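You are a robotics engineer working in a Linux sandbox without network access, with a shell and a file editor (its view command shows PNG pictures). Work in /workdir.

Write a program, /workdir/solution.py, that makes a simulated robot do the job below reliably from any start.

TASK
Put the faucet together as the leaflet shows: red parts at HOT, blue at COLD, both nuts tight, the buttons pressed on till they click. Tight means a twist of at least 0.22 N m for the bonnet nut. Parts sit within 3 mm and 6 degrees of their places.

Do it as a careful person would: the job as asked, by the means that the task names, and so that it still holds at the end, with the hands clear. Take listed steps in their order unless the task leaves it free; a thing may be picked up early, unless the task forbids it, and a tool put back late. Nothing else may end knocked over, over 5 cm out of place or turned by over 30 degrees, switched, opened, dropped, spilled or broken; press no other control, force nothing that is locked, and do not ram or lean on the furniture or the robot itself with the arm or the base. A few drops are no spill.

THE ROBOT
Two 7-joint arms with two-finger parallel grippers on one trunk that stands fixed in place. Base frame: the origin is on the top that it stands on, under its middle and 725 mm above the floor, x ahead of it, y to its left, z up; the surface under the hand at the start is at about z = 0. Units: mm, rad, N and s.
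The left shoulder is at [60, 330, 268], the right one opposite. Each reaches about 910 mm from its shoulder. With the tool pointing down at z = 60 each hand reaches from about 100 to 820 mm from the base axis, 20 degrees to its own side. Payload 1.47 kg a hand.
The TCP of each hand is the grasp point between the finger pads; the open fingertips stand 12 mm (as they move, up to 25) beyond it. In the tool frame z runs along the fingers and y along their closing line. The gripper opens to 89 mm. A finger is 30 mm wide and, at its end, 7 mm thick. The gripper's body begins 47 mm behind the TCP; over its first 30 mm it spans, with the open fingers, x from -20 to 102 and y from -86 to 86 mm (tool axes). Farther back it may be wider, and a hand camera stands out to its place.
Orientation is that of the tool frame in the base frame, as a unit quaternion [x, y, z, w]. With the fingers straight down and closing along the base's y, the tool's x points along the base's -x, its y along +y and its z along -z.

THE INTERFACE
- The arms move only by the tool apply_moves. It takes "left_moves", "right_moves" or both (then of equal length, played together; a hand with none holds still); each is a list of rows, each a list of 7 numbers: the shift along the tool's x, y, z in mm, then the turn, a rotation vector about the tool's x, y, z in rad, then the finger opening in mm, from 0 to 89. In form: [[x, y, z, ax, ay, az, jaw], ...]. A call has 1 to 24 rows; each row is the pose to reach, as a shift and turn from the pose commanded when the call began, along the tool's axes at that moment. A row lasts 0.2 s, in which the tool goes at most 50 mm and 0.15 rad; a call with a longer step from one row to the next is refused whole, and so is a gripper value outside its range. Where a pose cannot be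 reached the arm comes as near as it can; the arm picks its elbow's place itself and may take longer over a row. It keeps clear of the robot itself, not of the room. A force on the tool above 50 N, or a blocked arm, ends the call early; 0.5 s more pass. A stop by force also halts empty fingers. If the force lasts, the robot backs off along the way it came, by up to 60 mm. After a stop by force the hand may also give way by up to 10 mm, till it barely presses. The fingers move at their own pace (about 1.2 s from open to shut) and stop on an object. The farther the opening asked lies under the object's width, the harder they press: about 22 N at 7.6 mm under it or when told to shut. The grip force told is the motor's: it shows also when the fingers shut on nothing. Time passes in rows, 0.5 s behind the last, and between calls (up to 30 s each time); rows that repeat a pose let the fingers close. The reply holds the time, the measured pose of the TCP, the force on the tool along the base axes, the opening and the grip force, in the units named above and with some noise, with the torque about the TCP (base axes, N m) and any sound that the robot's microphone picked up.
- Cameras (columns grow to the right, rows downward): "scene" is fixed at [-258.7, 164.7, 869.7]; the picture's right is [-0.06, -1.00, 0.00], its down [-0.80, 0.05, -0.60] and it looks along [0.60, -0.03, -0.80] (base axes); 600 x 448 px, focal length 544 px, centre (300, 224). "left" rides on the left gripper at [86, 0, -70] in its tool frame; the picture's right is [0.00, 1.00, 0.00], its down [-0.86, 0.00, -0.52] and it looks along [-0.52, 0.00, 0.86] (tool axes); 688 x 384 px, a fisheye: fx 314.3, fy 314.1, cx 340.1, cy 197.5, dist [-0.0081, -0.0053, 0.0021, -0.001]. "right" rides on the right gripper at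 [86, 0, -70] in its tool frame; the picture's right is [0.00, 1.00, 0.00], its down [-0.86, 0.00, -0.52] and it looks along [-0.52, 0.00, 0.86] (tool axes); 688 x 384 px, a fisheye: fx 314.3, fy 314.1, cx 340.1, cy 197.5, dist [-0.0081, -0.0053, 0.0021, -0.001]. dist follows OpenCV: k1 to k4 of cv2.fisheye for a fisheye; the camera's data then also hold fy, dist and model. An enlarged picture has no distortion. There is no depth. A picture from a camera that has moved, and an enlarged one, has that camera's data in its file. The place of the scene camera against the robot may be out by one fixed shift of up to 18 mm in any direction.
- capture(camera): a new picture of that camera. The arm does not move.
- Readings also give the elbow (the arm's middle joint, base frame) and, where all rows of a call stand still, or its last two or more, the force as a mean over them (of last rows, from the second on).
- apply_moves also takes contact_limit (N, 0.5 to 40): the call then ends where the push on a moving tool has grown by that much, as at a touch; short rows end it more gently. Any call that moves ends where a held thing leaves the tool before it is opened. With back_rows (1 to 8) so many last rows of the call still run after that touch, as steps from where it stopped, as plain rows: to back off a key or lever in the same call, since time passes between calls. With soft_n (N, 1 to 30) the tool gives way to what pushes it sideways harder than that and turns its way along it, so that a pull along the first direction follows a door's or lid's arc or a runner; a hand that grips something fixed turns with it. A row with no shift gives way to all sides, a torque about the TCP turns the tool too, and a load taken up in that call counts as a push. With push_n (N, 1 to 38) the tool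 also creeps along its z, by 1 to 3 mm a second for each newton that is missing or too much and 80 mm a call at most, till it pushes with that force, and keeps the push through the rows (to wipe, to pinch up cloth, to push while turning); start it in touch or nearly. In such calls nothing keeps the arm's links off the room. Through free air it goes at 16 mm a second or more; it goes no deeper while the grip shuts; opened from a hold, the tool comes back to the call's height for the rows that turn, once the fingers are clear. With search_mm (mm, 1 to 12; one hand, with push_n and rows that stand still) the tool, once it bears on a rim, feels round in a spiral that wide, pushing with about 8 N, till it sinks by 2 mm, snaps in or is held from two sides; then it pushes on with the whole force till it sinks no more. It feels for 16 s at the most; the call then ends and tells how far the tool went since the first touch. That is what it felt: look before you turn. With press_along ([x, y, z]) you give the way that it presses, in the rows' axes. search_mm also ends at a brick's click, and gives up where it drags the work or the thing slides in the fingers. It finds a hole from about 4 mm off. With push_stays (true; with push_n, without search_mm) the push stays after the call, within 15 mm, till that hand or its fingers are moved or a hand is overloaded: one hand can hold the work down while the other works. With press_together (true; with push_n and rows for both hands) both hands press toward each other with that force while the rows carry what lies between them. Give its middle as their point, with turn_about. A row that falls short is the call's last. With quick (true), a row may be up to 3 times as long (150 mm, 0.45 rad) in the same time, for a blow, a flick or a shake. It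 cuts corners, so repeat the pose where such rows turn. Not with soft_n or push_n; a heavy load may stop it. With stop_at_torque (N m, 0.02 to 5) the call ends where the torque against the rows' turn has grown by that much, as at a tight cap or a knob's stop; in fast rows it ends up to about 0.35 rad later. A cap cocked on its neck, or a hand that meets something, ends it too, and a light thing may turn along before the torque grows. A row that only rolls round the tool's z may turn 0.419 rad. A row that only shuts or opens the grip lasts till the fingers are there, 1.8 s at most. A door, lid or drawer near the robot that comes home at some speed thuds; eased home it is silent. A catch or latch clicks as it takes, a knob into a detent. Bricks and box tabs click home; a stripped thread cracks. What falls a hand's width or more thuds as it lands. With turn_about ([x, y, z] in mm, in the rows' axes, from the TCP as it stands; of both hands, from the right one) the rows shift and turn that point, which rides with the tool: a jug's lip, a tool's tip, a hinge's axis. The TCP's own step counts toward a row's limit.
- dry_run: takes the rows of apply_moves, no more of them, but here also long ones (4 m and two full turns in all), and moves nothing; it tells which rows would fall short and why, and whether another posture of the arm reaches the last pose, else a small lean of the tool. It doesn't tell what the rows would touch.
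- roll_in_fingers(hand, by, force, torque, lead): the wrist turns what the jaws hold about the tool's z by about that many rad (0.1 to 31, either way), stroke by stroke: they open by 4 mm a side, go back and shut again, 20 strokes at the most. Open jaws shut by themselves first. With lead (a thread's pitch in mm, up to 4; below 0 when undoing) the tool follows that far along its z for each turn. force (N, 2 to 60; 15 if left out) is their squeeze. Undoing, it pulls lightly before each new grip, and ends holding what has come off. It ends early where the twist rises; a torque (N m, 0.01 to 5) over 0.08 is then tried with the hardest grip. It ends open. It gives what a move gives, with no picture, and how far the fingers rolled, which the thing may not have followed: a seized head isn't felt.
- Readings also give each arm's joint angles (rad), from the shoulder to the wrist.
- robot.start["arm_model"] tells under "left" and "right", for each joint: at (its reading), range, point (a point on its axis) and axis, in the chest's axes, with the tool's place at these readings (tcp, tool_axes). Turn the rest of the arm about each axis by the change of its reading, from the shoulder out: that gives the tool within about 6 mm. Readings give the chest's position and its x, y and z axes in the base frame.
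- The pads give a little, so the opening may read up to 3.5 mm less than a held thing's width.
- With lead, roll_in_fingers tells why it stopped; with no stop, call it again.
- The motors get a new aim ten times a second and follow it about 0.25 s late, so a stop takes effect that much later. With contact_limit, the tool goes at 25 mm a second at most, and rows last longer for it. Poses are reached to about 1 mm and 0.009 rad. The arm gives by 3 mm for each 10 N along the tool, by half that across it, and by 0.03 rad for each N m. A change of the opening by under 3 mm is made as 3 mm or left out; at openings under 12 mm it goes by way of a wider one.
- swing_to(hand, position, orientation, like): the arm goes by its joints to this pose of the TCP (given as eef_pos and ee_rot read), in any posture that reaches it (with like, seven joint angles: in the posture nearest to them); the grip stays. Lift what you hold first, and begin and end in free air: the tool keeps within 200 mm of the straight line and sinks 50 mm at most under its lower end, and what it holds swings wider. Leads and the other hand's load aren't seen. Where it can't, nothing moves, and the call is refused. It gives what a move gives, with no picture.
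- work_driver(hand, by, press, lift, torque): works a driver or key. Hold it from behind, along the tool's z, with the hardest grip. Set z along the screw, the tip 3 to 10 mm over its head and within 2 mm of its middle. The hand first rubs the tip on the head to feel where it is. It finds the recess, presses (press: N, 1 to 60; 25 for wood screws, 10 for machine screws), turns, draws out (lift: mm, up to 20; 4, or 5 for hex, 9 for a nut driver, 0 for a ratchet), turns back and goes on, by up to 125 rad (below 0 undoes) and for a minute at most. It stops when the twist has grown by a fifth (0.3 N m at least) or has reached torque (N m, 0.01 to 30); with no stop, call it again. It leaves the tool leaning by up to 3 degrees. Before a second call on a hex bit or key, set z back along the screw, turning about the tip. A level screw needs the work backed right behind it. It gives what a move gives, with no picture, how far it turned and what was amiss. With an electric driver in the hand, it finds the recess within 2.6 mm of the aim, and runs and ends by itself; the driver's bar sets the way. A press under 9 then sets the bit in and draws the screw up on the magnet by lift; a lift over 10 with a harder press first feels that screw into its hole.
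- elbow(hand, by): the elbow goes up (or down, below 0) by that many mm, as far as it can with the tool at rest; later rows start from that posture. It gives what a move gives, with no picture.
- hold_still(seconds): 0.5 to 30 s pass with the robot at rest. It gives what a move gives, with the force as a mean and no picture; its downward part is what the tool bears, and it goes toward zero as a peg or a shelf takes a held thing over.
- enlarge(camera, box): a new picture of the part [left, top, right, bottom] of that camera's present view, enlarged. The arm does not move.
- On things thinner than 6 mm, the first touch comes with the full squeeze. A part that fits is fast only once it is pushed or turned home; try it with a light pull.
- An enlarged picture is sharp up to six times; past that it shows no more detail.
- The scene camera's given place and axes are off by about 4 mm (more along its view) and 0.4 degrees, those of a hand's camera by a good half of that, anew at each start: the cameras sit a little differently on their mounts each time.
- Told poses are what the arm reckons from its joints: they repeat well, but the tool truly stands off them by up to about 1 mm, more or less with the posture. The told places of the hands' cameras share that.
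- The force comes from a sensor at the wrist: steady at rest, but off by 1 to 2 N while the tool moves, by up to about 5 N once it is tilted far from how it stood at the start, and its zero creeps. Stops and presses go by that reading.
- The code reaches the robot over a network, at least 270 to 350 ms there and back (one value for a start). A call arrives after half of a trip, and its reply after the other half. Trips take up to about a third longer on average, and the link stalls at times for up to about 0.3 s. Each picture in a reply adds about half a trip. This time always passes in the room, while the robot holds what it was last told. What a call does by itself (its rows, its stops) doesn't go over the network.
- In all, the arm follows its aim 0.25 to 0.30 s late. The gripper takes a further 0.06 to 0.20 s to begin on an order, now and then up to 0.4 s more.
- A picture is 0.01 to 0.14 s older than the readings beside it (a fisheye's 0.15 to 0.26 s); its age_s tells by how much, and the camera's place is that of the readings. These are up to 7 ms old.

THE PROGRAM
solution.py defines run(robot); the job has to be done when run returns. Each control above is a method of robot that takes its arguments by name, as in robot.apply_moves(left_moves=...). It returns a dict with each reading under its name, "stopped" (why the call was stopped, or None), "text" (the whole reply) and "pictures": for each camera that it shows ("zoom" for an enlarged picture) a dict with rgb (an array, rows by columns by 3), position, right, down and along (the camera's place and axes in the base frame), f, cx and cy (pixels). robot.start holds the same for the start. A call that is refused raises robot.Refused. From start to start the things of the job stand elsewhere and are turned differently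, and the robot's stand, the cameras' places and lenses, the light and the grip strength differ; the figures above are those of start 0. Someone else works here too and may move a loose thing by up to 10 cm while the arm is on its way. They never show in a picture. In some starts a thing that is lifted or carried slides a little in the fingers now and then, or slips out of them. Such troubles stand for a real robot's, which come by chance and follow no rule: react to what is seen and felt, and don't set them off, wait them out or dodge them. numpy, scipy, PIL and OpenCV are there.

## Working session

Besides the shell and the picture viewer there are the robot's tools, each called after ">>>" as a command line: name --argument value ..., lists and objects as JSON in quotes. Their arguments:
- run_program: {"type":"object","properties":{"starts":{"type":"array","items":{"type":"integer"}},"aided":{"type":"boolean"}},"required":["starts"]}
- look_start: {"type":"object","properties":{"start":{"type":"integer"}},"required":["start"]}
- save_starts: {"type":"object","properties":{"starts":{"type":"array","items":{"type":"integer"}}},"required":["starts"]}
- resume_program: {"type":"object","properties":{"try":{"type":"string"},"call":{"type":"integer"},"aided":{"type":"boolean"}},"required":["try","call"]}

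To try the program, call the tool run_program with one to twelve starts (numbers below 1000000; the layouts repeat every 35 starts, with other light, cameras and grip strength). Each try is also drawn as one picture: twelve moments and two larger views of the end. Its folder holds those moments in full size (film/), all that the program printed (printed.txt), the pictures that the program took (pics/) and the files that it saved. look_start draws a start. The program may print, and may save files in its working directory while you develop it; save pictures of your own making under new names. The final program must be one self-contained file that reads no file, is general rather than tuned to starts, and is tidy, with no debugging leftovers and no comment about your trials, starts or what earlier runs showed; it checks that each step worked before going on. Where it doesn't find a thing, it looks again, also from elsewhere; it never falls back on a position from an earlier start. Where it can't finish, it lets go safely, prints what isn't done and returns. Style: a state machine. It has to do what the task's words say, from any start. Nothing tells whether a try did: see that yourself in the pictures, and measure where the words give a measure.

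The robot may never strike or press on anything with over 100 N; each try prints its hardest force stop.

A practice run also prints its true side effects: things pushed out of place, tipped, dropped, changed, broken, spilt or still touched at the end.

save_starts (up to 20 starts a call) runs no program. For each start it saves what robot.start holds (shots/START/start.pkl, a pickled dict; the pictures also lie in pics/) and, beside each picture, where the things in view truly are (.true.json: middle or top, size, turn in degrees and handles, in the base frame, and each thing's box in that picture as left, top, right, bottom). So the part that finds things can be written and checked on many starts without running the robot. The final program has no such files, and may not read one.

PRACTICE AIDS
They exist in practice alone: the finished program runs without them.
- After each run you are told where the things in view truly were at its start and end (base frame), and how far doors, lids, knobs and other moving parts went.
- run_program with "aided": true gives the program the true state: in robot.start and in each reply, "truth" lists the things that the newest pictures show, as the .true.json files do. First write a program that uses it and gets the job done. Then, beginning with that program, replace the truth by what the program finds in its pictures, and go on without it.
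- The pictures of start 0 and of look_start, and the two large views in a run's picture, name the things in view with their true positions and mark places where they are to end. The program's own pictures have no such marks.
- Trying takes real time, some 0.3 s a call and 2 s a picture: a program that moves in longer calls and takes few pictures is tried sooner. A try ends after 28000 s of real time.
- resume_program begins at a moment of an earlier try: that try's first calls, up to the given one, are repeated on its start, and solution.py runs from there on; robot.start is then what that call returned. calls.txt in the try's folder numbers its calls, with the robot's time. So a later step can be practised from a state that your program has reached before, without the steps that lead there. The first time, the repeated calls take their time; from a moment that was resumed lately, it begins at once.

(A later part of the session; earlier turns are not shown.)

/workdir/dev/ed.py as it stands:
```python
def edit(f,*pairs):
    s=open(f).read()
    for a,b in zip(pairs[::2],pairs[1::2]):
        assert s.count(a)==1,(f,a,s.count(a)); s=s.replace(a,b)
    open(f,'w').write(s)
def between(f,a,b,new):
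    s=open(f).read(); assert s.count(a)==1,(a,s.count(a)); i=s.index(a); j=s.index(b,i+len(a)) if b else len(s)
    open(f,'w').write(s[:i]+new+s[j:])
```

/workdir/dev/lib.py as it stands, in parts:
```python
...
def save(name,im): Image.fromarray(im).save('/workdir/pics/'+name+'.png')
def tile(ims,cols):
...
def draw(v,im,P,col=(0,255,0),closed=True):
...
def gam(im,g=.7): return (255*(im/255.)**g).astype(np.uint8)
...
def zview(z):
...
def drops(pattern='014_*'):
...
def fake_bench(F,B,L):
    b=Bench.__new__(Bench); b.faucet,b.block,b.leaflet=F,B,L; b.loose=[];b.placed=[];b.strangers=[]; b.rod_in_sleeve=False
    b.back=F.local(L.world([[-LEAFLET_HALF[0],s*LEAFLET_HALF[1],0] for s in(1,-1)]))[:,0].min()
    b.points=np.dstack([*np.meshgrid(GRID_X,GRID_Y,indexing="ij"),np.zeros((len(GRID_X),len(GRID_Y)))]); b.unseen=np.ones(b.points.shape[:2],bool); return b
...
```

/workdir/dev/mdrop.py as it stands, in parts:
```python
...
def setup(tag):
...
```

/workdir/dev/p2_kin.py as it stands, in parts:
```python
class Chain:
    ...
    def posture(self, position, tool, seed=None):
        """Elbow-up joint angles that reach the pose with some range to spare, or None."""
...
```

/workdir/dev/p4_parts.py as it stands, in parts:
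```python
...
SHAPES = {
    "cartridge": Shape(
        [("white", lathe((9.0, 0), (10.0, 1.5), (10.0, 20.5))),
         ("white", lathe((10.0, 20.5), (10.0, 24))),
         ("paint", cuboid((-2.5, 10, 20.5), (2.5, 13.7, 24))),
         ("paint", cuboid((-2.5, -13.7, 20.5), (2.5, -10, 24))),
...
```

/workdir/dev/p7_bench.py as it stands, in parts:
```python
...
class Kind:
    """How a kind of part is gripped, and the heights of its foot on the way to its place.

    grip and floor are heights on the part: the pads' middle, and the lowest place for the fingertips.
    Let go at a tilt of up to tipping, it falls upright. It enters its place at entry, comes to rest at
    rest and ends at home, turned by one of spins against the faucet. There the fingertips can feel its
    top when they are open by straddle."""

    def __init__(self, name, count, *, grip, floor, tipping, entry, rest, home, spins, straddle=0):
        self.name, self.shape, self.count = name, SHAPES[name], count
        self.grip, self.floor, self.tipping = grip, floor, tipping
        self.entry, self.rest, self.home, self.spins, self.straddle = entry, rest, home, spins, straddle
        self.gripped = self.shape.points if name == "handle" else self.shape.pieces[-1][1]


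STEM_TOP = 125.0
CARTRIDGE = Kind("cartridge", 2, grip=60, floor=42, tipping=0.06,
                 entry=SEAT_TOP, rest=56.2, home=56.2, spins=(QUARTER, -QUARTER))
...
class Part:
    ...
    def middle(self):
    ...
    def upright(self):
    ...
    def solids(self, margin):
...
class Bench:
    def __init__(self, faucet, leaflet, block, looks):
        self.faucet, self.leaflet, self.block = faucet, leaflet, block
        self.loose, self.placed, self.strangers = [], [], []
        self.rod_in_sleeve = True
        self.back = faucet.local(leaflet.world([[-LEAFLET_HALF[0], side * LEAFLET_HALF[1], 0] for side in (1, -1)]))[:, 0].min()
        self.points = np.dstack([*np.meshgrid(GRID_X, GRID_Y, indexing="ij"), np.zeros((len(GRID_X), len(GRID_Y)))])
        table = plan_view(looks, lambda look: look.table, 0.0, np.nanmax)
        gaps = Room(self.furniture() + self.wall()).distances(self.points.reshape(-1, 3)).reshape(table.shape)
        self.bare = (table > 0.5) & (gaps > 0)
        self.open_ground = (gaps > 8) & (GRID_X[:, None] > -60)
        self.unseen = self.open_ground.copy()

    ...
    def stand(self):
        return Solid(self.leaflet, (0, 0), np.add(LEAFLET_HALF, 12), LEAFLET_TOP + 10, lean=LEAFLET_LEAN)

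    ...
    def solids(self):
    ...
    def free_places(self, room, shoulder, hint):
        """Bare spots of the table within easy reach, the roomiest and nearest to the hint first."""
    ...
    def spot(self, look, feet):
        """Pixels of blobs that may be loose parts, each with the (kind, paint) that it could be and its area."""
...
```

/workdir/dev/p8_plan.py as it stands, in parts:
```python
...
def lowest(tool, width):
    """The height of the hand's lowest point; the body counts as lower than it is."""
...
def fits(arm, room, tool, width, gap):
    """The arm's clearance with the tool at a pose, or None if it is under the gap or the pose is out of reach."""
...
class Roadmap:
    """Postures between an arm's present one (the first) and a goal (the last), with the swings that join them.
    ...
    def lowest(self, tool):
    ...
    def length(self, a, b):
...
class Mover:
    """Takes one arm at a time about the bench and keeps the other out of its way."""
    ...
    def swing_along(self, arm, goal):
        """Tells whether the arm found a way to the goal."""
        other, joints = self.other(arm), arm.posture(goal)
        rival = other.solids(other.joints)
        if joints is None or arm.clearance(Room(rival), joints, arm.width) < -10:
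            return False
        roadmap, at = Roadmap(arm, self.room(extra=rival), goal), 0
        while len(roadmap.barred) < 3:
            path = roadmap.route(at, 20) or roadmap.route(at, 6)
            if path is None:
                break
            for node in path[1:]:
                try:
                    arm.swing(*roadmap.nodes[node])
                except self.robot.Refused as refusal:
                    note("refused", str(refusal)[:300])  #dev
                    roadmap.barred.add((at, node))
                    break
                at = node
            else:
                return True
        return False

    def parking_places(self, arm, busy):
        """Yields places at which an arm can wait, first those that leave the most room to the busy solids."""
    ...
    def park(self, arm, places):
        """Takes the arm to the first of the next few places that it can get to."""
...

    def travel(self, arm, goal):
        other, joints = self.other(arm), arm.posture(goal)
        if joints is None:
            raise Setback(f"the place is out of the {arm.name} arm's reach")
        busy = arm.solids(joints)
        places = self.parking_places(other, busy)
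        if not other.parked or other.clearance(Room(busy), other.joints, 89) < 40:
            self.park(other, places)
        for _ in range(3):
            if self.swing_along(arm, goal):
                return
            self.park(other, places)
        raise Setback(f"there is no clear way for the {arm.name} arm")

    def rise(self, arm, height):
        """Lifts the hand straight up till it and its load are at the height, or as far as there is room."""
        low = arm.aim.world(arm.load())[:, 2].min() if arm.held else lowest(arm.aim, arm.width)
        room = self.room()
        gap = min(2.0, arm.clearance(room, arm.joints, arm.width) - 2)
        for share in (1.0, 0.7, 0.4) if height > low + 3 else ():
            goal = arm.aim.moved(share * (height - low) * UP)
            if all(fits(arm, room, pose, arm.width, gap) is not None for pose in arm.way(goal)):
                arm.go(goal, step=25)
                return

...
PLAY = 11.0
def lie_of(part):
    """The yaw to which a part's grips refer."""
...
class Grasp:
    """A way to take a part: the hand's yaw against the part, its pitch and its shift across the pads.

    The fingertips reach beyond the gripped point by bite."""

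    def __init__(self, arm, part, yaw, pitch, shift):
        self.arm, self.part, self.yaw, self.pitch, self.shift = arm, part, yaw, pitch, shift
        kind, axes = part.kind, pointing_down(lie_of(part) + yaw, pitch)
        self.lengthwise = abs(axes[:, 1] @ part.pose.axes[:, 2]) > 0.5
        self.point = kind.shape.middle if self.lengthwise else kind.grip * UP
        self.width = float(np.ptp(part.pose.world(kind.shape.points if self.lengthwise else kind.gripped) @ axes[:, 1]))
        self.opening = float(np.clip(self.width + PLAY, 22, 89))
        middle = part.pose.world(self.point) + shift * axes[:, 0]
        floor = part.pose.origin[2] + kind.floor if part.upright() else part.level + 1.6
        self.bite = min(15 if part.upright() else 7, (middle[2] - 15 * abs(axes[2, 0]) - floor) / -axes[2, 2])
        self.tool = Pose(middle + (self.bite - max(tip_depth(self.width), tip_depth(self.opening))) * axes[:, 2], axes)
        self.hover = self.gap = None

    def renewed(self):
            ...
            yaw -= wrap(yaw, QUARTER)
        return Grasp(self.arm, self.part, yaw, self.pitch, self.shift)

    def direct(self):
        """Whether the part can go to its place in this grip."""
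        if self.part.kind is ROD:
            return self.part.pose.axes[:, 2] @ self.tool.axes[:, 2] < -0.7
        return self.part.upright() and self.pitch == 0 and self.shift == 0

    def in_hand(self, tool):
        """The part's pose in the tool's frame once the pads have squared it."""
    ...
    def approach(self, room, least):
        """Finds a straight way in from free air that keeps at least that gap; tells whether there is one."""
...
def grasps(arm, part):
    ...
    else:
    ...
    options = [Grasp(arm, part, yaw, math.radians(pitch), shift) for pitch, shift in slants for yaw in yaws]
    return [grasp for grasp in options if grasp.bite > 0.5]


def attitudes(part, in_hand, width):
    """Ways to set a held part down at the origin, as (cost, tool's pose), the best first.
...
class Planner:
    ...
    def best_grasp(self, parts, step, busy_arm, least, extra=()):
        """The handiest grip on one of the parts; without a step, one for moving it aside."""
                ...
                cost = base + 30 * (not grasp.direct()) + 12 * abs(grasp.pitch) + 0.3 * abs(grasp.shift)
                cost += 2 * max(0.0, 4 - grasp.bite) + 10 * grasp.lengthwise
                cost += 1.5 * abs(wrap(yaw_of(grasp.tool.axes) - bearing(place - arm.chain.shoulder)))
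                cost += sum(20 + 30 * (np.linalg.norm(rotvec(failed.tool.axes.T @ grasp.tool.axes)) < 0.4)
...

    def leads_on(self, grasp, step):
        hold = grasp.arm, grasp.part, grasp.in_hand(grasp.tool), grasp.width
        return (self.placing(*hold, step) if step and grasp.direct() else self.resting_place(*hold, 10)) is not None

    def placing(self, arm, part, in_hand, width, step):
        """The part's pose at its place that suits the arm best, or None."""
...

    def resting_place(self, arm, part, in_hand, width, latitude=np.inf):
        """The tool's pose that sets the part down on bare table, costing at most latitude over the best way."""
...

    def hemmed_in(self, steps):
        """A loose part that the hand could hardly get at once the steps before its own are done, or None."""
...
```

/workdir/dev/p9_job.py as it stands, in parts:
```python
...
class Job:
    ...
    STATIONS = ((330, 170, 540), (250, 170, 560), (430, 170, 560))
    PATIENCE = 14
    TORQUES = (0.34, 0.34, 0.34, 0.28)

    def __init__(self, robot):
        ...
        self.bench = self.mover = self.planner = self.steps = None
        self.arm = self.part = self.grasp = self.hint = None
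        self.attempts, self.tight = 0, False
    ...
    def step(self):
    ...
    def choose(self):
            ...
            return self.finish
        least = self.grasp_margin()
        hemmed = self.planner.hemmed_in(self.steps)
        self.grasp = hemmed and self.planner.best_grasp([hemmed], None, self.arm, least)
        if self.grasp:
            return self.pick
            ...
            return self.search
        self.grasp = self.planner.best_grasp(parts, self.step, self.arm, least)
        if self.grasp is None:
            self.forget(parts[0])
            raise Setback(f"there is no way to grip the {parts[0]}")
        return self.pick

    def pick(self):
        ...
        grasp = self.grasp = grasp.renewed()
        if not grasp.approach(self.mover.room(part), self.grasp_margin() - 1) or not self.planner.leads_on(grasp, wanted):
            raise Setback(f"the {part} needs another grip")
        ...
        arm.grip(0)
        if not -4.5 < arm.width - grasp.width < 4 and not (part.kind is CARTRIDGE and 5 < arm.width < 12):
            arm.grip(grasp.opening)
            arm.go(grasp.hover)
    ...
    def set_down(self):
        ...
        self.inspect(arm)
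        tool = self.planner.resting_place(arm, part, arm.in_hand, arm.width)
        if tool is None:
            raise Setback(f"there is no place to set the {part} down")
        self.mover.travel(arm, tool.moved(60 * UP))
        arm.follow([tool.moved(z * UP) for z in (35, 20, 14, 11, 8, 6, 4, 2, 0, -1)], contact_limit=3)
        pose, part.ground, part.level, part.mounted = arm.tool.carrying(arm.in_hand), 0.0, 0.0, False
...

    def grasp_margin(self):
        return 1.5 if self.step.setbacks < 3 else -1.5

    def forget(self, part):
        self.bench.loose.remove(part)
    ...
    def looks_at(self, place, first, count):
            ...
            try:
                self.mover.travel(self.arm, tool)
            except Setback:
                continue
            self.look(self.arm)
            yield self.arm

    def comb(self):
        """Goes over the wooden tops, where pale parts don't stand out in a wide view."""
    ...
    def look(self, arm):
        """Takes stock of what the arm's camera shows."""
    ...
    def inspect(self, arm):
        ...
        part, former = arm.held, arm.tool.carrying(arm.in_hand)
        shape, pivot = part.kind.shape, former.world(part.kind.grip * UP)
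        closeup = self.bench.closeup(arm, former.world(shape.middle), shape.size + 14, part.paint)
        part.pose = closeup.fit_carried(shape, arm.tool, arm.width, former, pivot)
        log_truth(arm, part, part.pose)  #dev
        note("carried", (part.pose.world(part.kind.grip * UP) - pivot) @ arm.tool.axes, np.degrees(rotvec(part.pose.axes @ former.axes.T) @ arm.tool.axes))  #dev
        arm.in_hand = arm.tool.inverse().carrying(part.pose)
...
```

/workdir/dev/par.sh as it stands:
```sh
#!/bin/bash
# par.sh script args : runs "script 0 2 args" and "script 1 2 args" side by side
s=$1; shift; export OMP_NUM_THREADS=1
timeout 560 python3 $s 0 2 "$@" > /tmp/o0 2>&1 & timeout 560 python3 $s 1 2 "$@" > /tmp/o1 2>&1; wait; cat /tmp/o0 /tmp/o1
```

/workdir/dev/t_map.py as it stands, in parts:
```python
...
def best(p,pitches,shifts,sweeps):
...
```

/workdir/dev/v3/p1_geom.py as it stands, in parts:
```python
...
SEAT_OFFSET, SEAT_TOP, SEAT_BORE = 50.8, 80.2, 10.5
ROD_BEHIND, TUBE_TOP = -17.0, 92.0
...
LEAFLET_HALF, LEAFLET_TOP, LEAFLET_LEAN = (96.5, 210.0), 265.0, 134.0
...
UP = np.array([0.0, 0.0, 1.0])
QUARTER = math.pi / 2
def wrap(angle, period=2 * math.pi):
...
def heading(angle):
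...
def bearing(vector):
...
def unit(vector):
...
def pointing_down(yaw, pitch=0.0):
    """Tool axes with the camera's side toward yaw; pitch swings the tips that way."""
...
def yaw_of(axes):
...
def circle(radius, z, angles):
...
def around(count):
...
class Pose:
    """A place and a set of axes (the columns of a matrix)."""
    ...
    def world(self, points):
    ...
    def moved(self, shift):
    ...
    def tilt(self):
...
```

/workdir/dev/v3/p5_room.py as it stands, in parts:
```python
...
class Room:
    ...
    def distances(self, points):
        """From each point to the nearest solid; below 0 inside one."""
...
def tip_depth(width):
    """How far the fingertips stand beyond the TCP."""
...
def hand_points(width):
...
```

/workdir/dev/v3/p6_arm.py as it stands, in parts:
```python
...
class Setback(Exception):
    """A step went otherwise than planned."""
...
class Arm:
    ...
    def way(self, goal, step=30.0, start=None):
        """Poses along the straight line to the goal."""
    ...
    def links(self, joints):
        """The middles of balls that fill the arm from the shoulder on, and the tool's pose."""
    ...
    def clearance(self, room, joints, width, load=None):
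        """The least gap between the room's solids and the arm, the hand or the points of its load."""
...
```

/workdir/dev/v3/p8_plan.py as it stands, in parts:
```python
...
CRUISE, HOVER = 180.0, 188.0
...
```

```bash
cd /workdir/dev; cat > t1.py <<'EOF'
from lib import *
ims=[]
for e in drops():
    if e['tag'].split()[0] in sys.argv[1:]:
        v,_=zview(e['z']); im=gam(v.rgb).copy(); F=e['F']
        for z in (0,40): draw(v,im,F.world([[x+25,y,z] for x,y in ((75,115),(75,-115),(-75,-115),(-75,115))]),(0,255,0) if z else (255,0,0))
        draw(v,im,e['L'].world([[x,y,0] for x,y in ((96.5,210),(96.5,-210),(-96.5,-210),(-96.5,210))]),(0,0,255))
        im=cv2.resize(im,(460,460),interpolation=cv2.INTER_AREA); cv2.putText(im,e['tag'],(3,13),0,.5,(255,255,0),1); ims.append(im)
save('z',tile(ims,4))
EOF
python3 t1.py 51.3 41.1 38.5 37.1 51.5 48.1 47.2 45.0
```

```text
(no output)
```

View /workdir/pics/z.png

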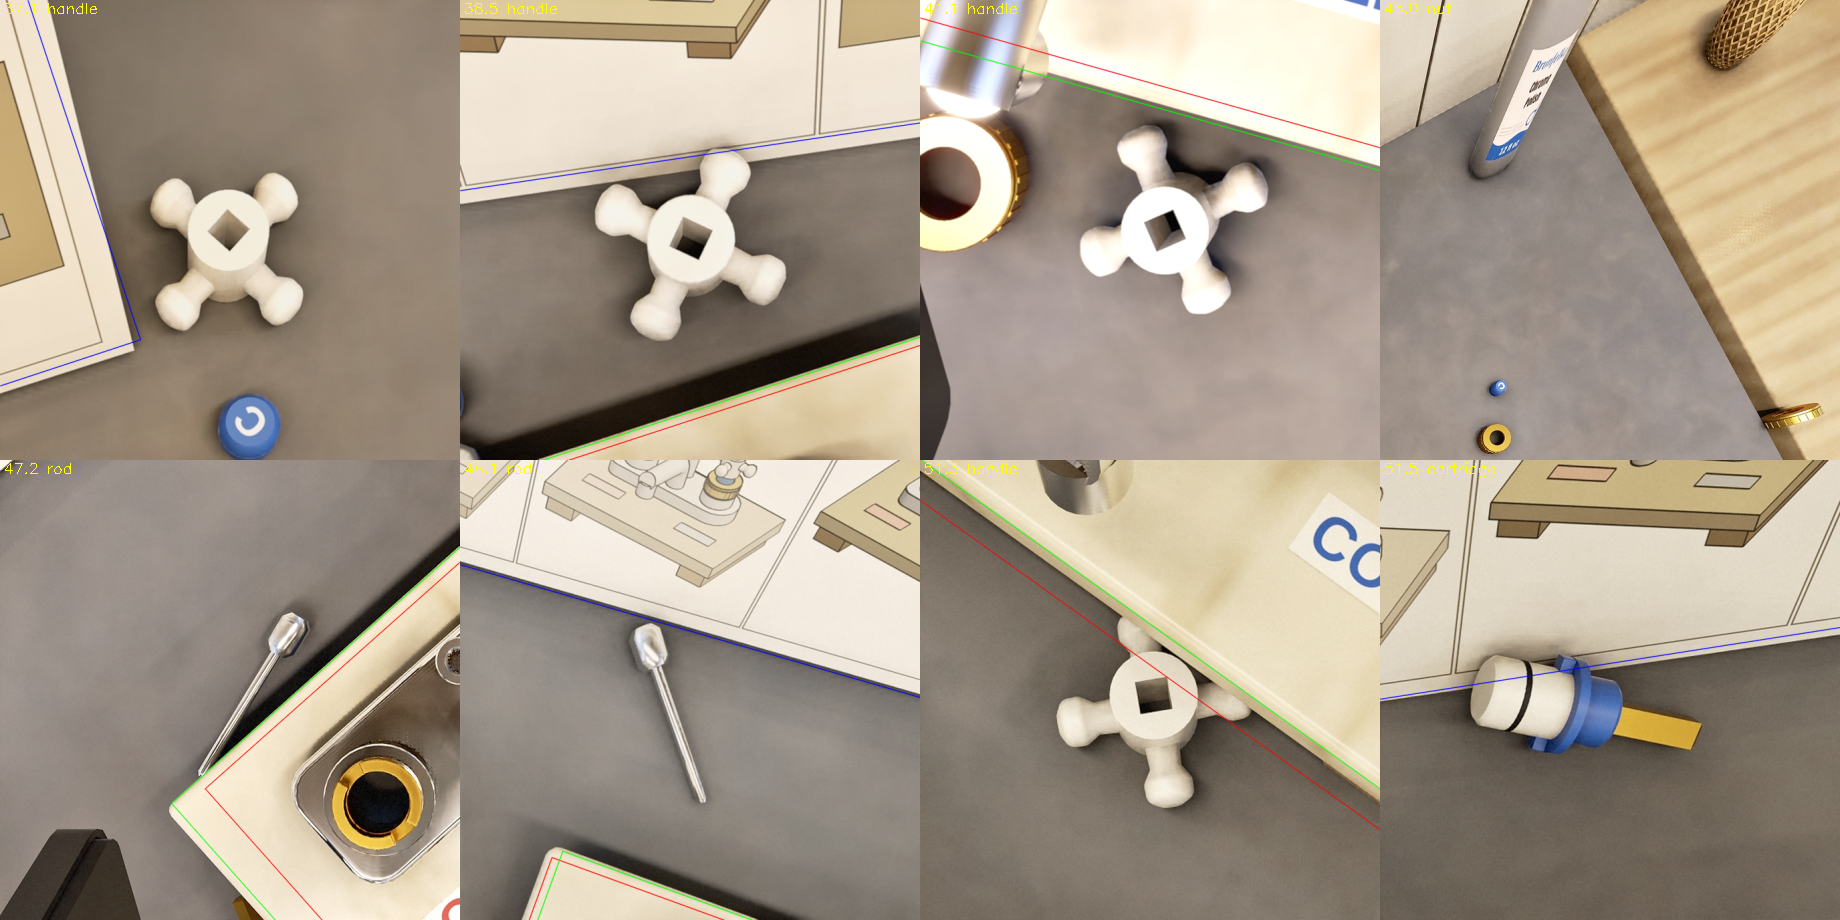

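```bash
cd /workdir/dev; cat > e1.py <<'EOF'
from ed import *
edit('p7_bench.py','''    top when they are open by straddle."""

    def __init__(self, name, count, *, grip, floor, tipping, entry, rest, home, spins, straddle=0):
        self.name, self.shape, self.count = name, SHAPES[name], count
        self.grip, self.floor, self.tipping = grip, floor, tipping
''','''    top when they are open by straddle. Holds are further points, each with its width, by which it can
    be got out of a tight spot."""

    def __init__(self, name, count, *, grip, floor, tipping, entry, rest, home, spins, straddle=0, holds=()):
        self.name, self.shape, self.count = name, SHAPES[name], count
        self.grip, self.floor, self.tipping, self.holds = grip, floor, tipping, holds
''')
between('p7_bench.py','CARTRIDGE = Kind(','KINDS = ','''CARTRIDGE = Kind("cartridge", 2, grip=60, floor=42, tipping=0.06, holds=[(5 * UP, 20)],
                 entry=SEAT_TOP, rest=56.2, home=56.2, spins=(QUARTER, -QUARTER))
NUT = Kind("nut", 2, grip=7, floor=2, tipping=0.7,
           entry=STEM_TOP, rest=76.8, home=72.6, spins=around(4), straddle=27)
HANDLE = Kind("handle", 2, grip=15, floor=2, tipping=0.35, holds=[(knob, 13.8) for knob in circle(29, 15, around(4))],
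              entry=STEM_TOP, rest=96, home=96, spins=around(4), straddle=15)
BUTTON = Kind("button", 2, grip=6, floor=2, tipping=0.55,
              entry=STEM_TOP, rest=120.8, home=120, spins=around(24))
ROD = Kind("rod", 1, grip=76, floor=45, tipping=0, holds=[(z * UP, 4.2) for z in (45, 25, 5)],
           entry=TUBE_TOP, rest=56, home=56, spins=around(12))
''')
edit('p7_bench.py','np.add(LEAFLET_HALF, 12), LEAFLET_TOP + 10, lean','np.add(LEAFLET_HALF, self.allowance), LEAFLET_TOP + 10, lean',
'''        self.rod_in_sleeve = True
''','''        self.rod_in_sleeve, self.allowance = True, 10
''')
edit('p8_plan.py','''    The fingertips reach beyond the gripped point by bite."""

    def __init__(self, arm, part, yaw, pitch, shift):
        self.arm, self.part, self.yaw, self.pitch, self.shift = arm, part, yaw, pitch, shift
        kind, axes = part.kind, pointing_down(lie_of(part) + yaw, pitch)
        self.lengthwise = abs(axes[:, 1] @ part.pose.axes[:, 2]) > 0.5
        self.point = kind.shape.middle if self.lengthwise else kind.grip * UP
        self.width = float(np.ptp(part.pose.world(kind.shape.points if self.lengthwise else kind.gripped) @ axes[:, 1]))
''','''    It grips the part where it is meant to be gripped, from end to end, or at one of its further holds.
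    The fingertips reach beyond the gripped point by bite."""

    def __init__(self, arm, part, yaw, pitch, shift, hold=None):
        self.arm, self.part, self.pitch, self.shift, self.hold = arm, part, pitch, shift, hold
        kind, axes = part.kind, pointing_down(lie_of(part) + yaw, pitch)
        self.lengthwise = abs(axes[:, 1] @ part.pose.axes[:, 2]) > 0.5
        point, points = (kind.shape.middle, kind.shape.points) if self.lengthwise else (kind.grip * UP, kind.gripped)
        self.point, self.width = hold or (point, float(np.ptp(part.pose.world(points) @ axes[:, 1])))
''','''        return Grasp(self.arm, self.part, yaw, self.pitch, self.shift)
''','''        spot = self.tool.world(tip_depth(self.width) * UP)
        holds = self.part.kind.holds if self.hold else ()
        hold = min(holds, key=lambda hold: np.linalg.norm(self.part.pose.world(hold[0]) - spot), default=None)
        return Grasp(self.arm, self.part, yaw, self.pitch, self.shift, hold)
''','''        if self.part.kind is ROD:
            return self.part.pose.axes[:, 2] @ self.tool.axes[:, 2] < -0.7
        return self.part.upright() and self.pitch == 0 and self.shift == 0
''','''        if self.part.kind is ROD:
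            return not self.hold and self.part.pose.axes[:, 2] @ self.tool.axes[:, 2] < -0.7
        return not self.hold and self.part.upright() and self.pitch == 0 and self.shift == 0
''','''    return [grasp for grasp in options if grasp.bite > 0.5]
''','''    for hold, pitch, yaw in itertools.product(part.kind.holds, (0, 0.12, -0.12, 0.25, -0.25), yaws):
        outward = unit(part.pose.axes @ (hold[0] - part.kind.shape.middle))
        if abs(outward @ heading(lie_of(part) + yaw)) > 0.8 and not part.mounted:
            options.append(Grasp(arm, part, yaw, pitch, 0, hold))
    return [grasp for grasp in options if grasp.bite > 0.5]
''','''                cost += 2 * max(0.0, 4 - grasp.bite) + 10 * grasp.lengthwise
''','''                cost += 2 * max(0.0, 4 - grasp.bite) + 10 * grasp.lengthwise + 20 * bool(grasp.hold)
''','''        return (self.placing(*hold, step) if step and grasp.direct() else self.resting_place(*hold, 10)) is not None
''','''        if step and grasp.direct():
            return self.placing(*hold, step) is not None
        return any(self.resting_places(*hold, 10))
''')
between('p8_plan.py','    def resting_place(','    def hemmed_in(','''    def resting_places(self, arm, part, in_hand, width, latitude=np.inf):
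        """Yields poses of the tool that set the part down on bare table, costing at most latitude over the best way.

        A part that is left lying gets the direction in which the arm can best take it up."""
        room, ways = self.mover.room(part), attitudes(part, in_hand, width)
        places = self.bench.free_places(room, arm.chain.shoulder, part.middle())
        for tool, place in itertools.product((tool for cost, tool in ways if cost <= ways[0][0] + latitude), places):
            axis = tool.axes @ in_hand.axes[:, 2] * (-1 if part.kind is ROD else 1)
            facing = bearing(place - arm.chain.shoulder) - (bearing(axis) if abs(axis[2]) < 0.5 else yaw_of(tool.axes))
            for change in sorted(wrap(around(8)), key=abs):
                turned = tool.turned((facing + change) * UP, np.zeros(3)).moved(place)
                if all(fits(arm, room, turned.moved(z * UP), width + PLAY, 12) is not None for z in (0, 60)):
                    yield turned
                    break

''')
edit('p9_job.py','''        tool = self.planner.resting_place(arm, part, arm.in_hand, arm.width)
        if tool is None:
            raise Setback(f"there is no place to set the {part} down")
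        self.mover.travel(arm, tool.moved(60 * UP))
''','''        tools = itertools.islice(self.planner.resting_places(arm, part, arm.in_hand, arm.width), 12)
        tool = next((tool for tool in tools if self.mover.reach(arm, tool.moved(60 * UP))), None)
        if tool is None:
            raise Setback(f"there is no place to set the {part} down")
''','''            try:
                self.mover.travel(self.arm, tool)
            except Setback:
                continue
            self.look(self.arm)
            yield self.arm
''','''            if self.mover.reach(self.arm, tool):
                self.look(self.arm)
                yield self.arm
''','''        least = self.grasp_margin()
        hemmed = self.planner.hemmed_in(self.steps)
        self.grasp = hemmed and self.planner.best_grasp([hemmed], None, self.arm, least)
''','''        self.bench.allowance, self.margin = self.MARGINS[0]
        hemmed = self.planner.hemmed_in(self.steps)
        self.grasp = hemmed and self.planner.best_grasp([hemmed], None, self.arm, self.margin)
''','''        self.grasp = self.planner.best_grasp(parts, self.step, self.arm, least)
        if self.grasp is None:
            self.forget(parts[0])
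            raise Setback(f"there is no way to grip the {parts[0]}")
        return self.pick
''','''        for self.bench.allowance, self.margin in self.MARGINS:
            self.grasp = self.planner.best_grasp(parts, self.step, self.arm, self.margin)
            if self.grasp:
                return self.pick
        self.forget(parts[0])
        raise Setback(f"there is no way to grip the {parts[0]}")
''','self.grasp_margin() - 1','self.margin - 1','''    def grasp_margin(self):
        return 1.5 if self.step.setbacks < 3 else -1.5

''','','''    PATIENCE = 14
''','''    PATIENCE = 14
    MARGINS = ((10, 1.5), (3, 0.5), (1, -1.5))
''','self.arm = self.part = self.grasp = self.hint = None','self.arm = self.part = self.grasp = self.margin = self.hint = None',
'''        if not -4.5 < arm.width - grasp.width < 4 and not (part.kind is CARTRIDGE and 5 < arm.width < 12):
''','''        if not (max(0.5, grasp.width - 4.5) < arm.width < grasp.width + 4 or part.kind is CARTRIDGE and 5 < arm.width < 12):
''','''        shape, pivot = part.kind.shape, former.world(part.kind.grip * UP)
''','''        shape, pivot = part.kind.shape, former.world(self.grasp.point)
''','(part.pose.world(part.kind.grip * UP) - pivot)','(part.pose.world(self.grasp.point) - pivot)')
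between('p8_plan.py','    def travel(','    def rise(','''    def reach(self, arm, goal):
        """Takes the arm to the goal and the other one out of its way; tells whether there was a way."""
        other, joints = self.other(arm), arm.posture(goal)
        if joints is None:
            return False
        busy = arm.solids(joints)
        places = self.parking_places(other, busy)
        if not other.parked or other.clearance(Room(busy), other.joints, 89) < 40:
            self.park(other, places)
        for _ in range(3):
            if self.swing_along(arm, goal):
                return True
            self.park(other, places)
        return False

    def travel(self, arm, goal):
        if not self.reach(arm, goal):
            raise Setback(f"there is no clear way for the {arm.name} arm")

''')
edit('lib.py','b.rod_in_sleeve=False','b.rod_in_sleeve=False; b.allowance=10')
EOF
python3 e1.py; ./par.sh t_mdrop.py | sort -k2,2 -s | cut -c1-250 | grep -vE '(button|nut) +OK'
```

```text
38.3 cartridge  OK   [191.  11.  15.] t81 Rc p0 s0(46) ->t0 Rc(101) cpu 4 
41.6 cartridge  OK   [-165. -201.   12.] t101 Rc p-20 s-11(28) [there is no clear way ] Lc p-25 s-11(26) ->t0 Lc(38) cpu 11 
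45.1 cartridge  OK   [171. -61.  15.] t79 Rc p20 s6(11) ->t79 Rc p0 s0(73) ->t0 Rc(86) cpu 5 
47.0 cartridge  OK   [  26. -138.   16.] t87 Lc p0 s-11(3) ->t87 Lc p-5 s0(73) ->t0 Lc(87) cpu 5 
48.2 cartridge  OK   [59. 87. 56.] t87 Rc p-5 s6(9) ->t87 Rc p-20 s0(21) ->t0 Rc(36) cpu 9 
36.1 cartridge  OK   [111. 101.  15.] t79 Lc p0 s11(6) ->t0 Lc(76) cpu 5 
36.7 cartridge  OK   [-42. -24.  74.] t0 Lc(9) cpu 4 
37.4 cartridge  OK   [ -98. -173.   12.] t102 Lc p0 s0(23) ->t102 Lc p-15 s0(4) ->t102 Rc p-20 s-11(57) ->t0 Rc(43) cpu 18 
40.3 cartridge  OK   [ 187. -150.   15.] t81 Rc p25 s-6(10) ->t0 Lc(86) cpu 4 
41.5 cartridge  OK   [ 45. 143.  15.] t86 Rc p0 s11(7) ->t86 Rc p-5 s0(79) ->t0 Rc(90) cpu 5 
43.1 cartridge  OK   [ 66. -70.  55.] t80 Lc p-5 s-11(2) ->t0 Lc(77) cpu 4 
43.7 cartridge  OK   [ -4. 109.  56.] t79 Lc p0 s0(14) ->t0 Lc(88) cpu 4 
45.7 cartridge  OK   [-160.  237.   15.] t79 Rc p-10 s0(14) ->t0 Rc(102) cpu 5 [('unreach', array([ 465.16, -467.83,   65.52])), ('unreach', array([ 465.16, -467.83,   65.52]))]
48.3 cartridge  OK   [142. -17.  15.] t79 Rc p-25 s11(6) ->t79 Lc p-15 s0(65) ->t0 Lc(89) cpu 5 
51.5 cartridge  OK   [-148.   41.   12.] t101 Rc p-30 s-6(5) ->t0 Rc(81) cpu 5 
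54.3 cartridge  OK   [ 55. 150.  34.] t0 Rc(16) cpu 4 
36.0 handle     OK   [24. 94. 54.] t14 Lh p0 s6(11) ->t0 Rh(39) cpu 5 
36.6 handle     OK   [-49. 145.  12.] t0 Lh(16) cpu 8 
37.3 handle     OK   [126. 106.  12.] t0 Rh(10) cpu 4 
38.5 handle     OK   [-96.  48.  12.] t0 Rh p15 s7(-1) ->t0 Rh(62) cpu 5 
40.6 handle     OK   [  17. -157.   12.] t0 Rh(3) cpu 4 
41.1 handle     FAIL [134.  37.  12.] t180 Lh p-7 s0(27) ->t99 Lh p0 s0(27) ->t99 Lh p0 s0(24) ->t99 Lh p0 s0(24) ->t99 Lh p0 s0(24) ->t99 Lh p0 s0(24) ->t99 Lh p0 s0(24) ->t99 Lh p0 s0(24) ->t99 Lh p0 s0(24) ->t99 Lh p0 s0(24) ->t99 Lh p0 s0(24) ->t
41.4 handle     OK   [-140.   23.   12.] t180 Lh p-25 s-6(8) ->t99 Lh p-30 s6(14) ->t0 Lh(31) cpu 6 
43.0 handle     OK   [  84. -256.   12.] t0 Lh p0 s0(29) ->t0 Lh(67) cpu 4 
43.4 handle     OK   [-54. 166.  12.] t0 Rh(27) cpu 4 
45.4 handle     OK   [-131.   41.   12.] t0 Lh(18) cpu 4 
48.4 handle     OK   [ 20. 184.  12.] t0 Lh(36) cpu 4 
51.2 handle     OK   [155. 460.  12.] t0 Rh(85) cpu 4 
54.0 handle     OK   [-114.  157.   12.] t180 Rh p-20 s-6(16) ->t90 Lh p-25 s6(24) ->t0 Lh(65) cpu 6 
37.1 handle     OK   [-118.  191.   12.] t180 Rh p-14 s0(14) ->t90 Rh p-25 s6(66) ->t0 Rh(66) cpu 5 
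38.0 handle     OK   [42. 18. 59.] t149 Lh p15 s11(2) ->t99 Rh p-30 s6(26) ->t0 Rh(67) cpu 5 
40.5 handle     OK   [-173. -161.   12.] t0 Lh p8 s11(9) ->t0 Lh(20) cpu 5 
45.3 handle     OK   [  87. -157.   12.] t0 Lh(17) cpu 4 
48.5 handle     OK   [-88. 172.  12.] t0 Lh(38) cpu 7 
51.3 handle     OK   [111.  29.  12.] t180 Rh p-7 s0(5) ->t90 Rh p-5 s0(48) ->t0 Rh(63) cpu 5 
54.5 handle     OK   [-109.  166.   12.] t180 Rh p-20 s0(20) ->t90 Lh p-25 s6(24) ->t0 Lh(65) cpu 6 
37.5 rod        FAIL [-135.   -1.    5.] t86 [there is no way to gri] [there is no way to gri] [there is no way to gri] [there is no way to gri] [there is no way to gri] cpu 7 
38.1 rod        OK   [-82. -63.   5.] t86 Rr p0 s0(8) ->t86 Rr(13) cpu 9 
40.1 rod        OK   [-94.  42.   5.] t86 Rr p10 s0(13) ->t86 Rr(58) cpu 5 
47.2 rod        OK   [-66. -75.   5.] t86 Rr p0 s11(0) ->t86 Rr(16) cpu 19 
36.3 rod        OK   [  10. -264.    5.] t86 Lr(12) cpu 4 
41.0 rod        FAIL [  -6. -389.    5.] t86 Rr p0 s-6(11) [there is no clear way ] Rr p0 s-6(11) [there is no clear way ] Rr p0 s-6(11) [there is no clear way ] Rr p0 s-6(11) [there is no clear way ] Rr p0 s-6(11) [there is no clear way ] Rr p0 s-6(
43.3 rod        OK   [ -95. -319.    5.] t86 Lr p0 s11(5) ->t86 Lr(77) cpu 4 
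48.1 rod        OK   [-126.  -87.    5.] t86 Rr p0 s0(8) ->t86 Lr p-15 s-6(43) ->t86 Lr(51) cpu 5 
```

```bash
cd /workdir/dev; cat > t1.py <<'EOF'
from mdrop import *
import collections
def why(rm,a,b,gap):
    arm=rm.arm; count=2+int(rm.length(a,b)/.05)
    for n,joints in enumerate(np.linspace(rm.nodes[a][1],rm.nodes[b][1],count)[1:]):
        tool=arm.links(joints)[1]; lane=np.linalg.norm(rm.lane-tool.origin[:2],axis=1).min()<110
        if rm.lowest(tool)<(rm.floor if lane else CRUISE): return 'low %d/%d %.0f %s'%(n,count,rm.lowest(tool),lane)
        slack=min(s-2+60*np.abs(joints-p)[:6].max() for _,p,s in rm.ends); c=arm.clearance(rm.room,joints,arm.width,rm.load)
        if c<min(gap,slack): return 'gap %d/%d %.0f'%(n,count,c)
    return 'ok'
for tag in sys.argv[1:]:
    j,p=setup(tag); st=j.choose; orig=Mover.swing_along
    def sa(s,arm,goal):
        r=orig(s,arm,goal)
        if not r:
            o=s.other(arm); print(tag,'fail',arm.name,'held',arm.held,arm.tool.origin,arm.joints,'->',goal.origin,arm.posture(goal),'other',o.tool.origin,arm.clearance(Room(o.solids(o.joints)),arm.posture(goal),arm.width))
            rm=Roadmap(arm,s.room(extra=o.solids(o.joints)),goal); print('  ends',[e[2] for e in rm.ends],rm.floor); L=len(rm.nodes)-1
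            print('  from',collections.Counter(why(rm,0,b,6)[:3] for b in range(1,L+1)),[(rm.nodes[b][0].origin.round(),why(rm,0,b,6)) for b in range(1,7)])
            print('  to',collections.Counter(why(rm,b,L,6)[:3] for b in range(0,L)),[(rm.nodes[b][0].origin.round(),why(rm,b,L,6)) for b in range(1,14)])
            raise SystemExit
        return r
    Mover.swing_along=sa
    try:
        while st: st=st()
    except SystemExit: pass
    Mover.swing_along=orig
EOF
OMP_NUM_THREADS=1 timeout 500 python3 t1.py 41.0 41.6
```

```text
41.0 fail right held None [ 366.27 -169.94  435.03] [ 0.33  0.05  0.    1.38  0.21  2.22 -2.73] -> [ 50.61 147.25 180.6 ] [ 1.59  0.08  0.    2.09  0.    0.97 -0.31] other [252.74 100.29 420.  ] -18.416763
  ends [np.float32(107.54895), np.float32(-18.416763)] 50
  from Counter({'ok': 21, 'gap': 11}) [(array([ 51., 147., 240.]), 'gap 5/27 -0'), (array([ 51., 147., 310.]), 'gap 5/27 3'), (array([ 51., 147., 430.]), 'gap 6/27 -11'), (array([ 11., -54., 300.]), 'gap 7/30 5'), (array([ 11., -54., 460.]), 'gap 8/30 3'), (array([-13.,  84., 460.]), 'gap 7/30 -8')]
  to Counter({'gap': 31, 'ok': 1}) [(array([ 51., 147., 240.]), 'gap 0/4 -19'), (array([ 51., 147., 310.]), 'gap 1/7 -10'), (array([ 51., 147., 430.]), 'gap 0/16 -0'), (array([ 11., -54., 300.]), 'gap 0/17 -5'), (array([ 11., -54., 460.]), 'gap 0/14 -16'), (array([-13.,  84., 460.]), 'gap 9/14 -13'), (array([-34., 202., 300.]), 'gap 0/12 -4'), (array([156., -67., 300.]), 'ok'), (array([156., -67., 460.]), 'gap 4/14 -4'), (array([204.,  65., 460.]), 'gap 0/14 -41'), (array([245., 178., 300.]), 'gap 0/12 -95'), (array([ 274., -150.,  300.]), 'gap 4/19 0'), (array([ 274., -150.,  460.]), 'gap 2/19 3')]
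41.6 fail left held None [367.42 170.5  434.8 ] [ 0.33  0.06  0.    1.38  0.21  2.22 -2.73] -> [394.15 -68.24 480.  ] [ 0.87  0.39  0.    0.76  0.    1.98 -0.  ] other [ 366.27 -169.94  435.03] -40.304035
  ends [np.float32(-16.82959), np.float32(-40.304035)] 50
  from Counter({'gap': 19, 'ok': 10}) [(array([ 11.,  54., 300.]), 'gap 24/30 1'), (array([ 11.,  54., 460.]), 'gap 27/30 6'), (array([-13., -84., 460.]), 'ok'), (array([ -34., -202.,  300.]), 'gap 12/30 -12'), (array([156.,  67., 300.]), 'ok'), (array([156.,  67., 460.]), 'ok')]
  to Counter({'gap': 26, 'ok': 3}) [(array([ 11.,  54., 300.]), 'gap 0/35 -14'), (array([ 11.,  54., 460.]), 'gap 0/24 1'), (array([-13., -84., 460.]), 'gap 6/19 -11'), (array([ -34., -202.,  300.]), 'gap 0/19 -27'), (array([156.,  67., 300.]), 'gap 19/35 -7'), (array([156.,  67., 460.]), 'gap 14/24 -23'), (array([204., -65., 460.]), 'gap 8/16 -39'), (array([ 245., -177.,  300.]), 'gap 0/18 -10'), (array([274., 150., 300.]), 'gap 26/35 -24'), (array([274., 150., 460.]), 'gap 20/24 -37'), (array([382.,  60., 460.]), 'gap 10/16 -33'), (array([474., -17., 300.]), 'gap 1/18 0'), (array([336., 281., 300.]), 'ok')]
```

```bash
cd /workdir/dev; sed -i 's/joints, arm.width) < -10:/joints, arm.width) < -25:/' p8_plan.py; cat > t1.py <<'EOF'
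from mdrop import *
import collections
for tag in sys.argv[1:]:
    j,p=setup(tag); st=j.choose
    for _ in range(3): st=st()
    p=j.bench.loose[-1]; room=j.mover.room(p); F=j.bench.faucet; C=collections.Counter(); best=[]
    print(tag,p,p.middle(),'tilt',math.degrees(p.pose.tilt()),'lie',round(math.degrees(lie_of(p))),j.out, 'F',F.origin)
    for arm in j.arms:
        for g in grasps(arm,p):
            ways=attitudes(p,g.in_hand(g.tool),g.width)
            if not ways or ways[0][0]>55: continue
            P=g.tool.world(hand_points(round(g.opening))); d=room.distances(P); i=np.argmin(d)
            why='hand' if d[i]<1.5 else 'reach' if arm.posture(g.tool) is None else 'arm' if fits(arm,room,g.tool,g.opening,1.5) is None else 'approach' if not g.approach(room,1.5) else 'leads' if not j.planner.leads_on(g,j.step) else 'ok'
            C[arm.name,why]+=1
            best.append((why,arm.name,round(ways[0][0]),round(math.degrees(yaw_of(g.tool.axes))),round(math.degrees(g.pitch)),g.shift,g.hold and 1,round(g.bite,1),g.gap and round(float(g.gap))))
    print('  ',dict(C))
    for b in sorted(best,key=lambda b:(b[0]!='ok',b[2]))[:10]: print('    ',*b)
EOF
OMP_NUM_THREADS=1 timeout 500 python3 t1.py 41.1 37.4
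```

```text
41.1 handle [380.   200.    28.64] tilt 98.59436692696248 lie 68 ['Lh p-7 s0(27)', '->t99'] F [ 336. -156.    0.]
   {('left', 'hand'): 54, ('right', 'hand'): 54}
     hand left 0 68 -35 6 None 7 None
     hand left 0 68 -35 11 None 7 None
     hand left 0 68 -30 11 None 7 None
     hand left 0 248 65 -6 None 7 None
     hand left 0 248 65 -11 None 7 None
     hand right 0 68 -35 6 None 7 None
     hand right 0 68 -35 11 None 7 None
     hand right 0 68 -30 11 None 7 None
     hand right 0 248 65 -6 None 7 None
     hand right 0 248 65 -11 None 7 None
37.4 blue cartridge [320.    80.    11.91] tilt 102.08075080155554 lie -44 ['Lc p0 s0(23)', '->t102'] F [ 444. -116.    0.]
   {('left', 'hand'): 11, ('left', 'ok'): 1, ('left', 'leads'): 1, ('right', 'hand'): 11, ('right', 'ok'): 2}
     ok left 8 -44 -15 0 None 1.1 4
     ok right 8 -44 -15 0 None 1.1 4
     ok right 8 -44 -15 -6 None 2.7 4
     hand left 0 -44 -35 -11 None 3.3 None
     hand left 0 -44 -30 -6 None 0.5 None
     hand left 0 -44 -30 -11 None 3.4 None
     hand left 0 -44 -25 -6 None 1.3 None
     hand left 0 -44 -25 -11 None 3.6 None
     hand left 0 -44 -20 -6 None 2.0 None
     hand left 0 136 55 11 None 2.9 None
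```

```bash
cd /workdir/dev; cat > e1.py <<'EOF'
from ed import *
between('p8_plan.py','    def resting_places(','    def hemmed_in(','''    def resting_places(self, arm, part, in_hand, width, latitude=np.inf):
        """Yields poses of the tool that set the part down on bare table, costing at most latitude over the best way.

        A part that is left lying gets, if it can, a place and a direction that suit the slanting grip to come."""
        room, ways = self.mover.room(part), attitudes(part, in_hand, width)
        places = self.bench.free_places(room, arm.chain.shoulder, part.middle())
        tools = [tool for cost, tool in ways if cost <= ways[0][0] + latitude]
        sense, slant = (-1, 0.9) if part.kind is ROD else (1, -0.55)
        for tool, choosy, place in itertools.product(tools, (True, False), places):
            axis, outward = sense * tool.axes @ in_hand.axes[:, 2], bearing(place - arm.chain.shoulder)
            lying = abs(axis[2]) < 0.5
            for yaw in outward + np.array(sorted(wrap(around(8)), key=abs)):
                turned = tool.turned((yaw - (bearing(axis) if lying else yaw_of(tool.axes))) * UP, np.zeros(3)).moved(place)
                poses = [turned, turned.moved(60 * UP)]
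                poses += [Pose(place + 35 * UP, pointing_down(yaw, slant))] * (choosy and bool(lying))
                if all(fits(arm, room, pose, width + PLAY, 12) is not None for pose in poses):
                    yield turned
                    break

''')
EOF
python3 e1.py; ./par.sh t_mdrop.py | sort -k2,2 -s | cut -c1-250 | grep -E 'FAIL|\[th|->.*->|Error|line'
```

```text
36.2 button     OK   [  -9. -265.    6.] t180 Lb p-15 s0(49) ->t99 Lb p0 s11(64) ->t0 Lb(55) cpu 6 
38.4 button     OK   [-79. -37.   6.] t180 Rb p5 s11(4) ->t180 Rb p-15 s0(73) ->t99 Lb p0 s11(42) ->t0 Lb(67) cpu 9 
41.7 button     OK   [-91. 118.   6.] t180 Rb p-15 s0(14) ->t99 Rb p0 s11(65) ->t0 Rb(61) cpu 6 
45.5 button     OK   [-172.  139.    6.] t180 Rb p0 s11(7) ->t180 Rb p-15 s0(81) ->t99 Rb p0 s11(45) ->t0 Rb(92) cpu 8 
47.1 button     OK   [-71. 144.   6.] t180 Lb p-15 s0(23) ->t99 Lb p0 s11(68) ->t0 Lb(78) cpu 6 
41.6 cartridge  OK   [-165. -201.   12.] t101 Rc p-20 s-11(28) [there is no clear way ] Lc p-25 s-11(26) ->t0 Lc(38) cpu 12 
45.1 cartridge  OK   [171. -61.  15.] t79 Rc p20 s6(11) ->t79 Rc p0 s0(73) ->t0 Rc(86) cpu 5 
47.0 cartridge  OK   [  26. -138.   16.] t87 Lc p0 s-11(3) ->t87 Rc p-5 s0(49) ->t0 Rc(78) cpu 5 [('unreach', array([ 405.5 , -236.96,   61.46])), ('unreach', array([ 405.5 , -236.96,   61.46]))]
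48.2 cartridge  OK   [59. 87. 56.] t87 Rc p-5 s6(9) ->t87 Rc p-20 s0(38) ->t0 Rc(36) cpu 12 
37.4 cartridge  OK   [ -98. -173.   12.] t102 Lc p0 s0(23) ->t102 Lc p-20 s-11(9) ->t102 Rc p-20 s-11(57) ->t0 Rc(43) cpu 20 
41.5 cartridge  OK   [ 45. 143.  15.] t86 Rc p0 s11(7) ->t86 Rc p-5 s0(79) ->t0 Rc(90) cpu 5 
48.3 cartridge  OK   [142. -17.  15.] t79 Rc p-25 s11(6) ->t79 Lc p-15 s0(65) ->t0 Lc(89) cpu 5 
41.1 handle     OK   [134.  37.  12.] t180 Lh p-7 s0(27) ->t99 Lh p0 s0(27) ->t99 Lh p-30 s6(20) ->t0 Lh(31) cpu 8 
41.4 handle     OK   [-140.   23.   12.] t180 Lh p-25 s-6(8) ->t99 Lh p-30 s6(14) ->t0 Lh(31) cpu 7 
54.0 handle     OK   [-114.  157.   12.] t180 Rh p-20 s-6(16) ->t90 Lh p-25 s6(24) ->t0 Lh(65) cpu 7 
37.1 handle     OK   [-118.  191.   12.] t180 Rh p-14 s0(14) ->t90 Rh p-25 s6(66) ->t0 Rh(66) cpu 5 
38.0 handle     OK   [42. 18. 59.] t149 Lh p15 s11(2) ->t99 Rh p-30 s6(26) ->t0 Rh(67) cpu 5 
51.3 handle     OK   [111.  29.  12.] t180 Rh p-7 s0(5) ->t90 Rh p-5 s0(48) ->t0 Rh(63) cpu 5 
54.5 handle     OK   [-109.  166.   12.] t180 Rh p-20 s0(20) ->t90 Lh p-25 s6(24) ->t0 Lh(65) cpu 7 
37.7 nut        OK   [-102.   17.    7.] t180 Rn p-10 s11(3) ->t99 Rn p0 s0(74) ->t0 Rn(59) cpu 7 
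43.2 nut        OK   [-76. 194.   7.] t180 Ln p-20 s0(30) ->t90 Ln p-5 s6(64) ->t0 Ln(94) cpu 16 
43.6 nut        OK   [-128.  -84.    7.] t180 Rn p-10 s6(10) ->t99 Rn p0 s0(40) ->t0 Rn(43) cpu 7 
45.6 nut        OK   [114. 267.   7.] t180 Rn p-20 s0(60) ->t90 Rn p-5 s6(89) ->t0 Rn(89) cpu 6 
54.4 nut        OK   [173.  -2.   7.] t180 Ln p-20 s0(34) ->t90 Ln p-5 s6(83) ->t0 Ln(107) cpu 7 
54.6 nut        OK   [ 92. 367.   7.] t180 Rn p-20 s0(26) ->t90 Ln p-5 s6(56) ->t0 Ln(70) cpu 8 
36.5 nut        OK   [176.  98.   7.] t180 Ln p-20 s0(22) ->t90 Ln p-5 s6(63) ->t0 Ln(58) cpu 7 
38.6 nut        OK   [ 21. 297.   7.] t180 Rn p-20 s0(69) ->t90 Rn p-5 s6(87) ->t0 Rn(90) cpu 6 
37.5 rod        FAIL [-135.   -1.    5.] t86 [there is no way to gri] [there is no way to gri] [there is no way to gri] [there is no way to gri] [there is no way to gri] cpu 7 
```

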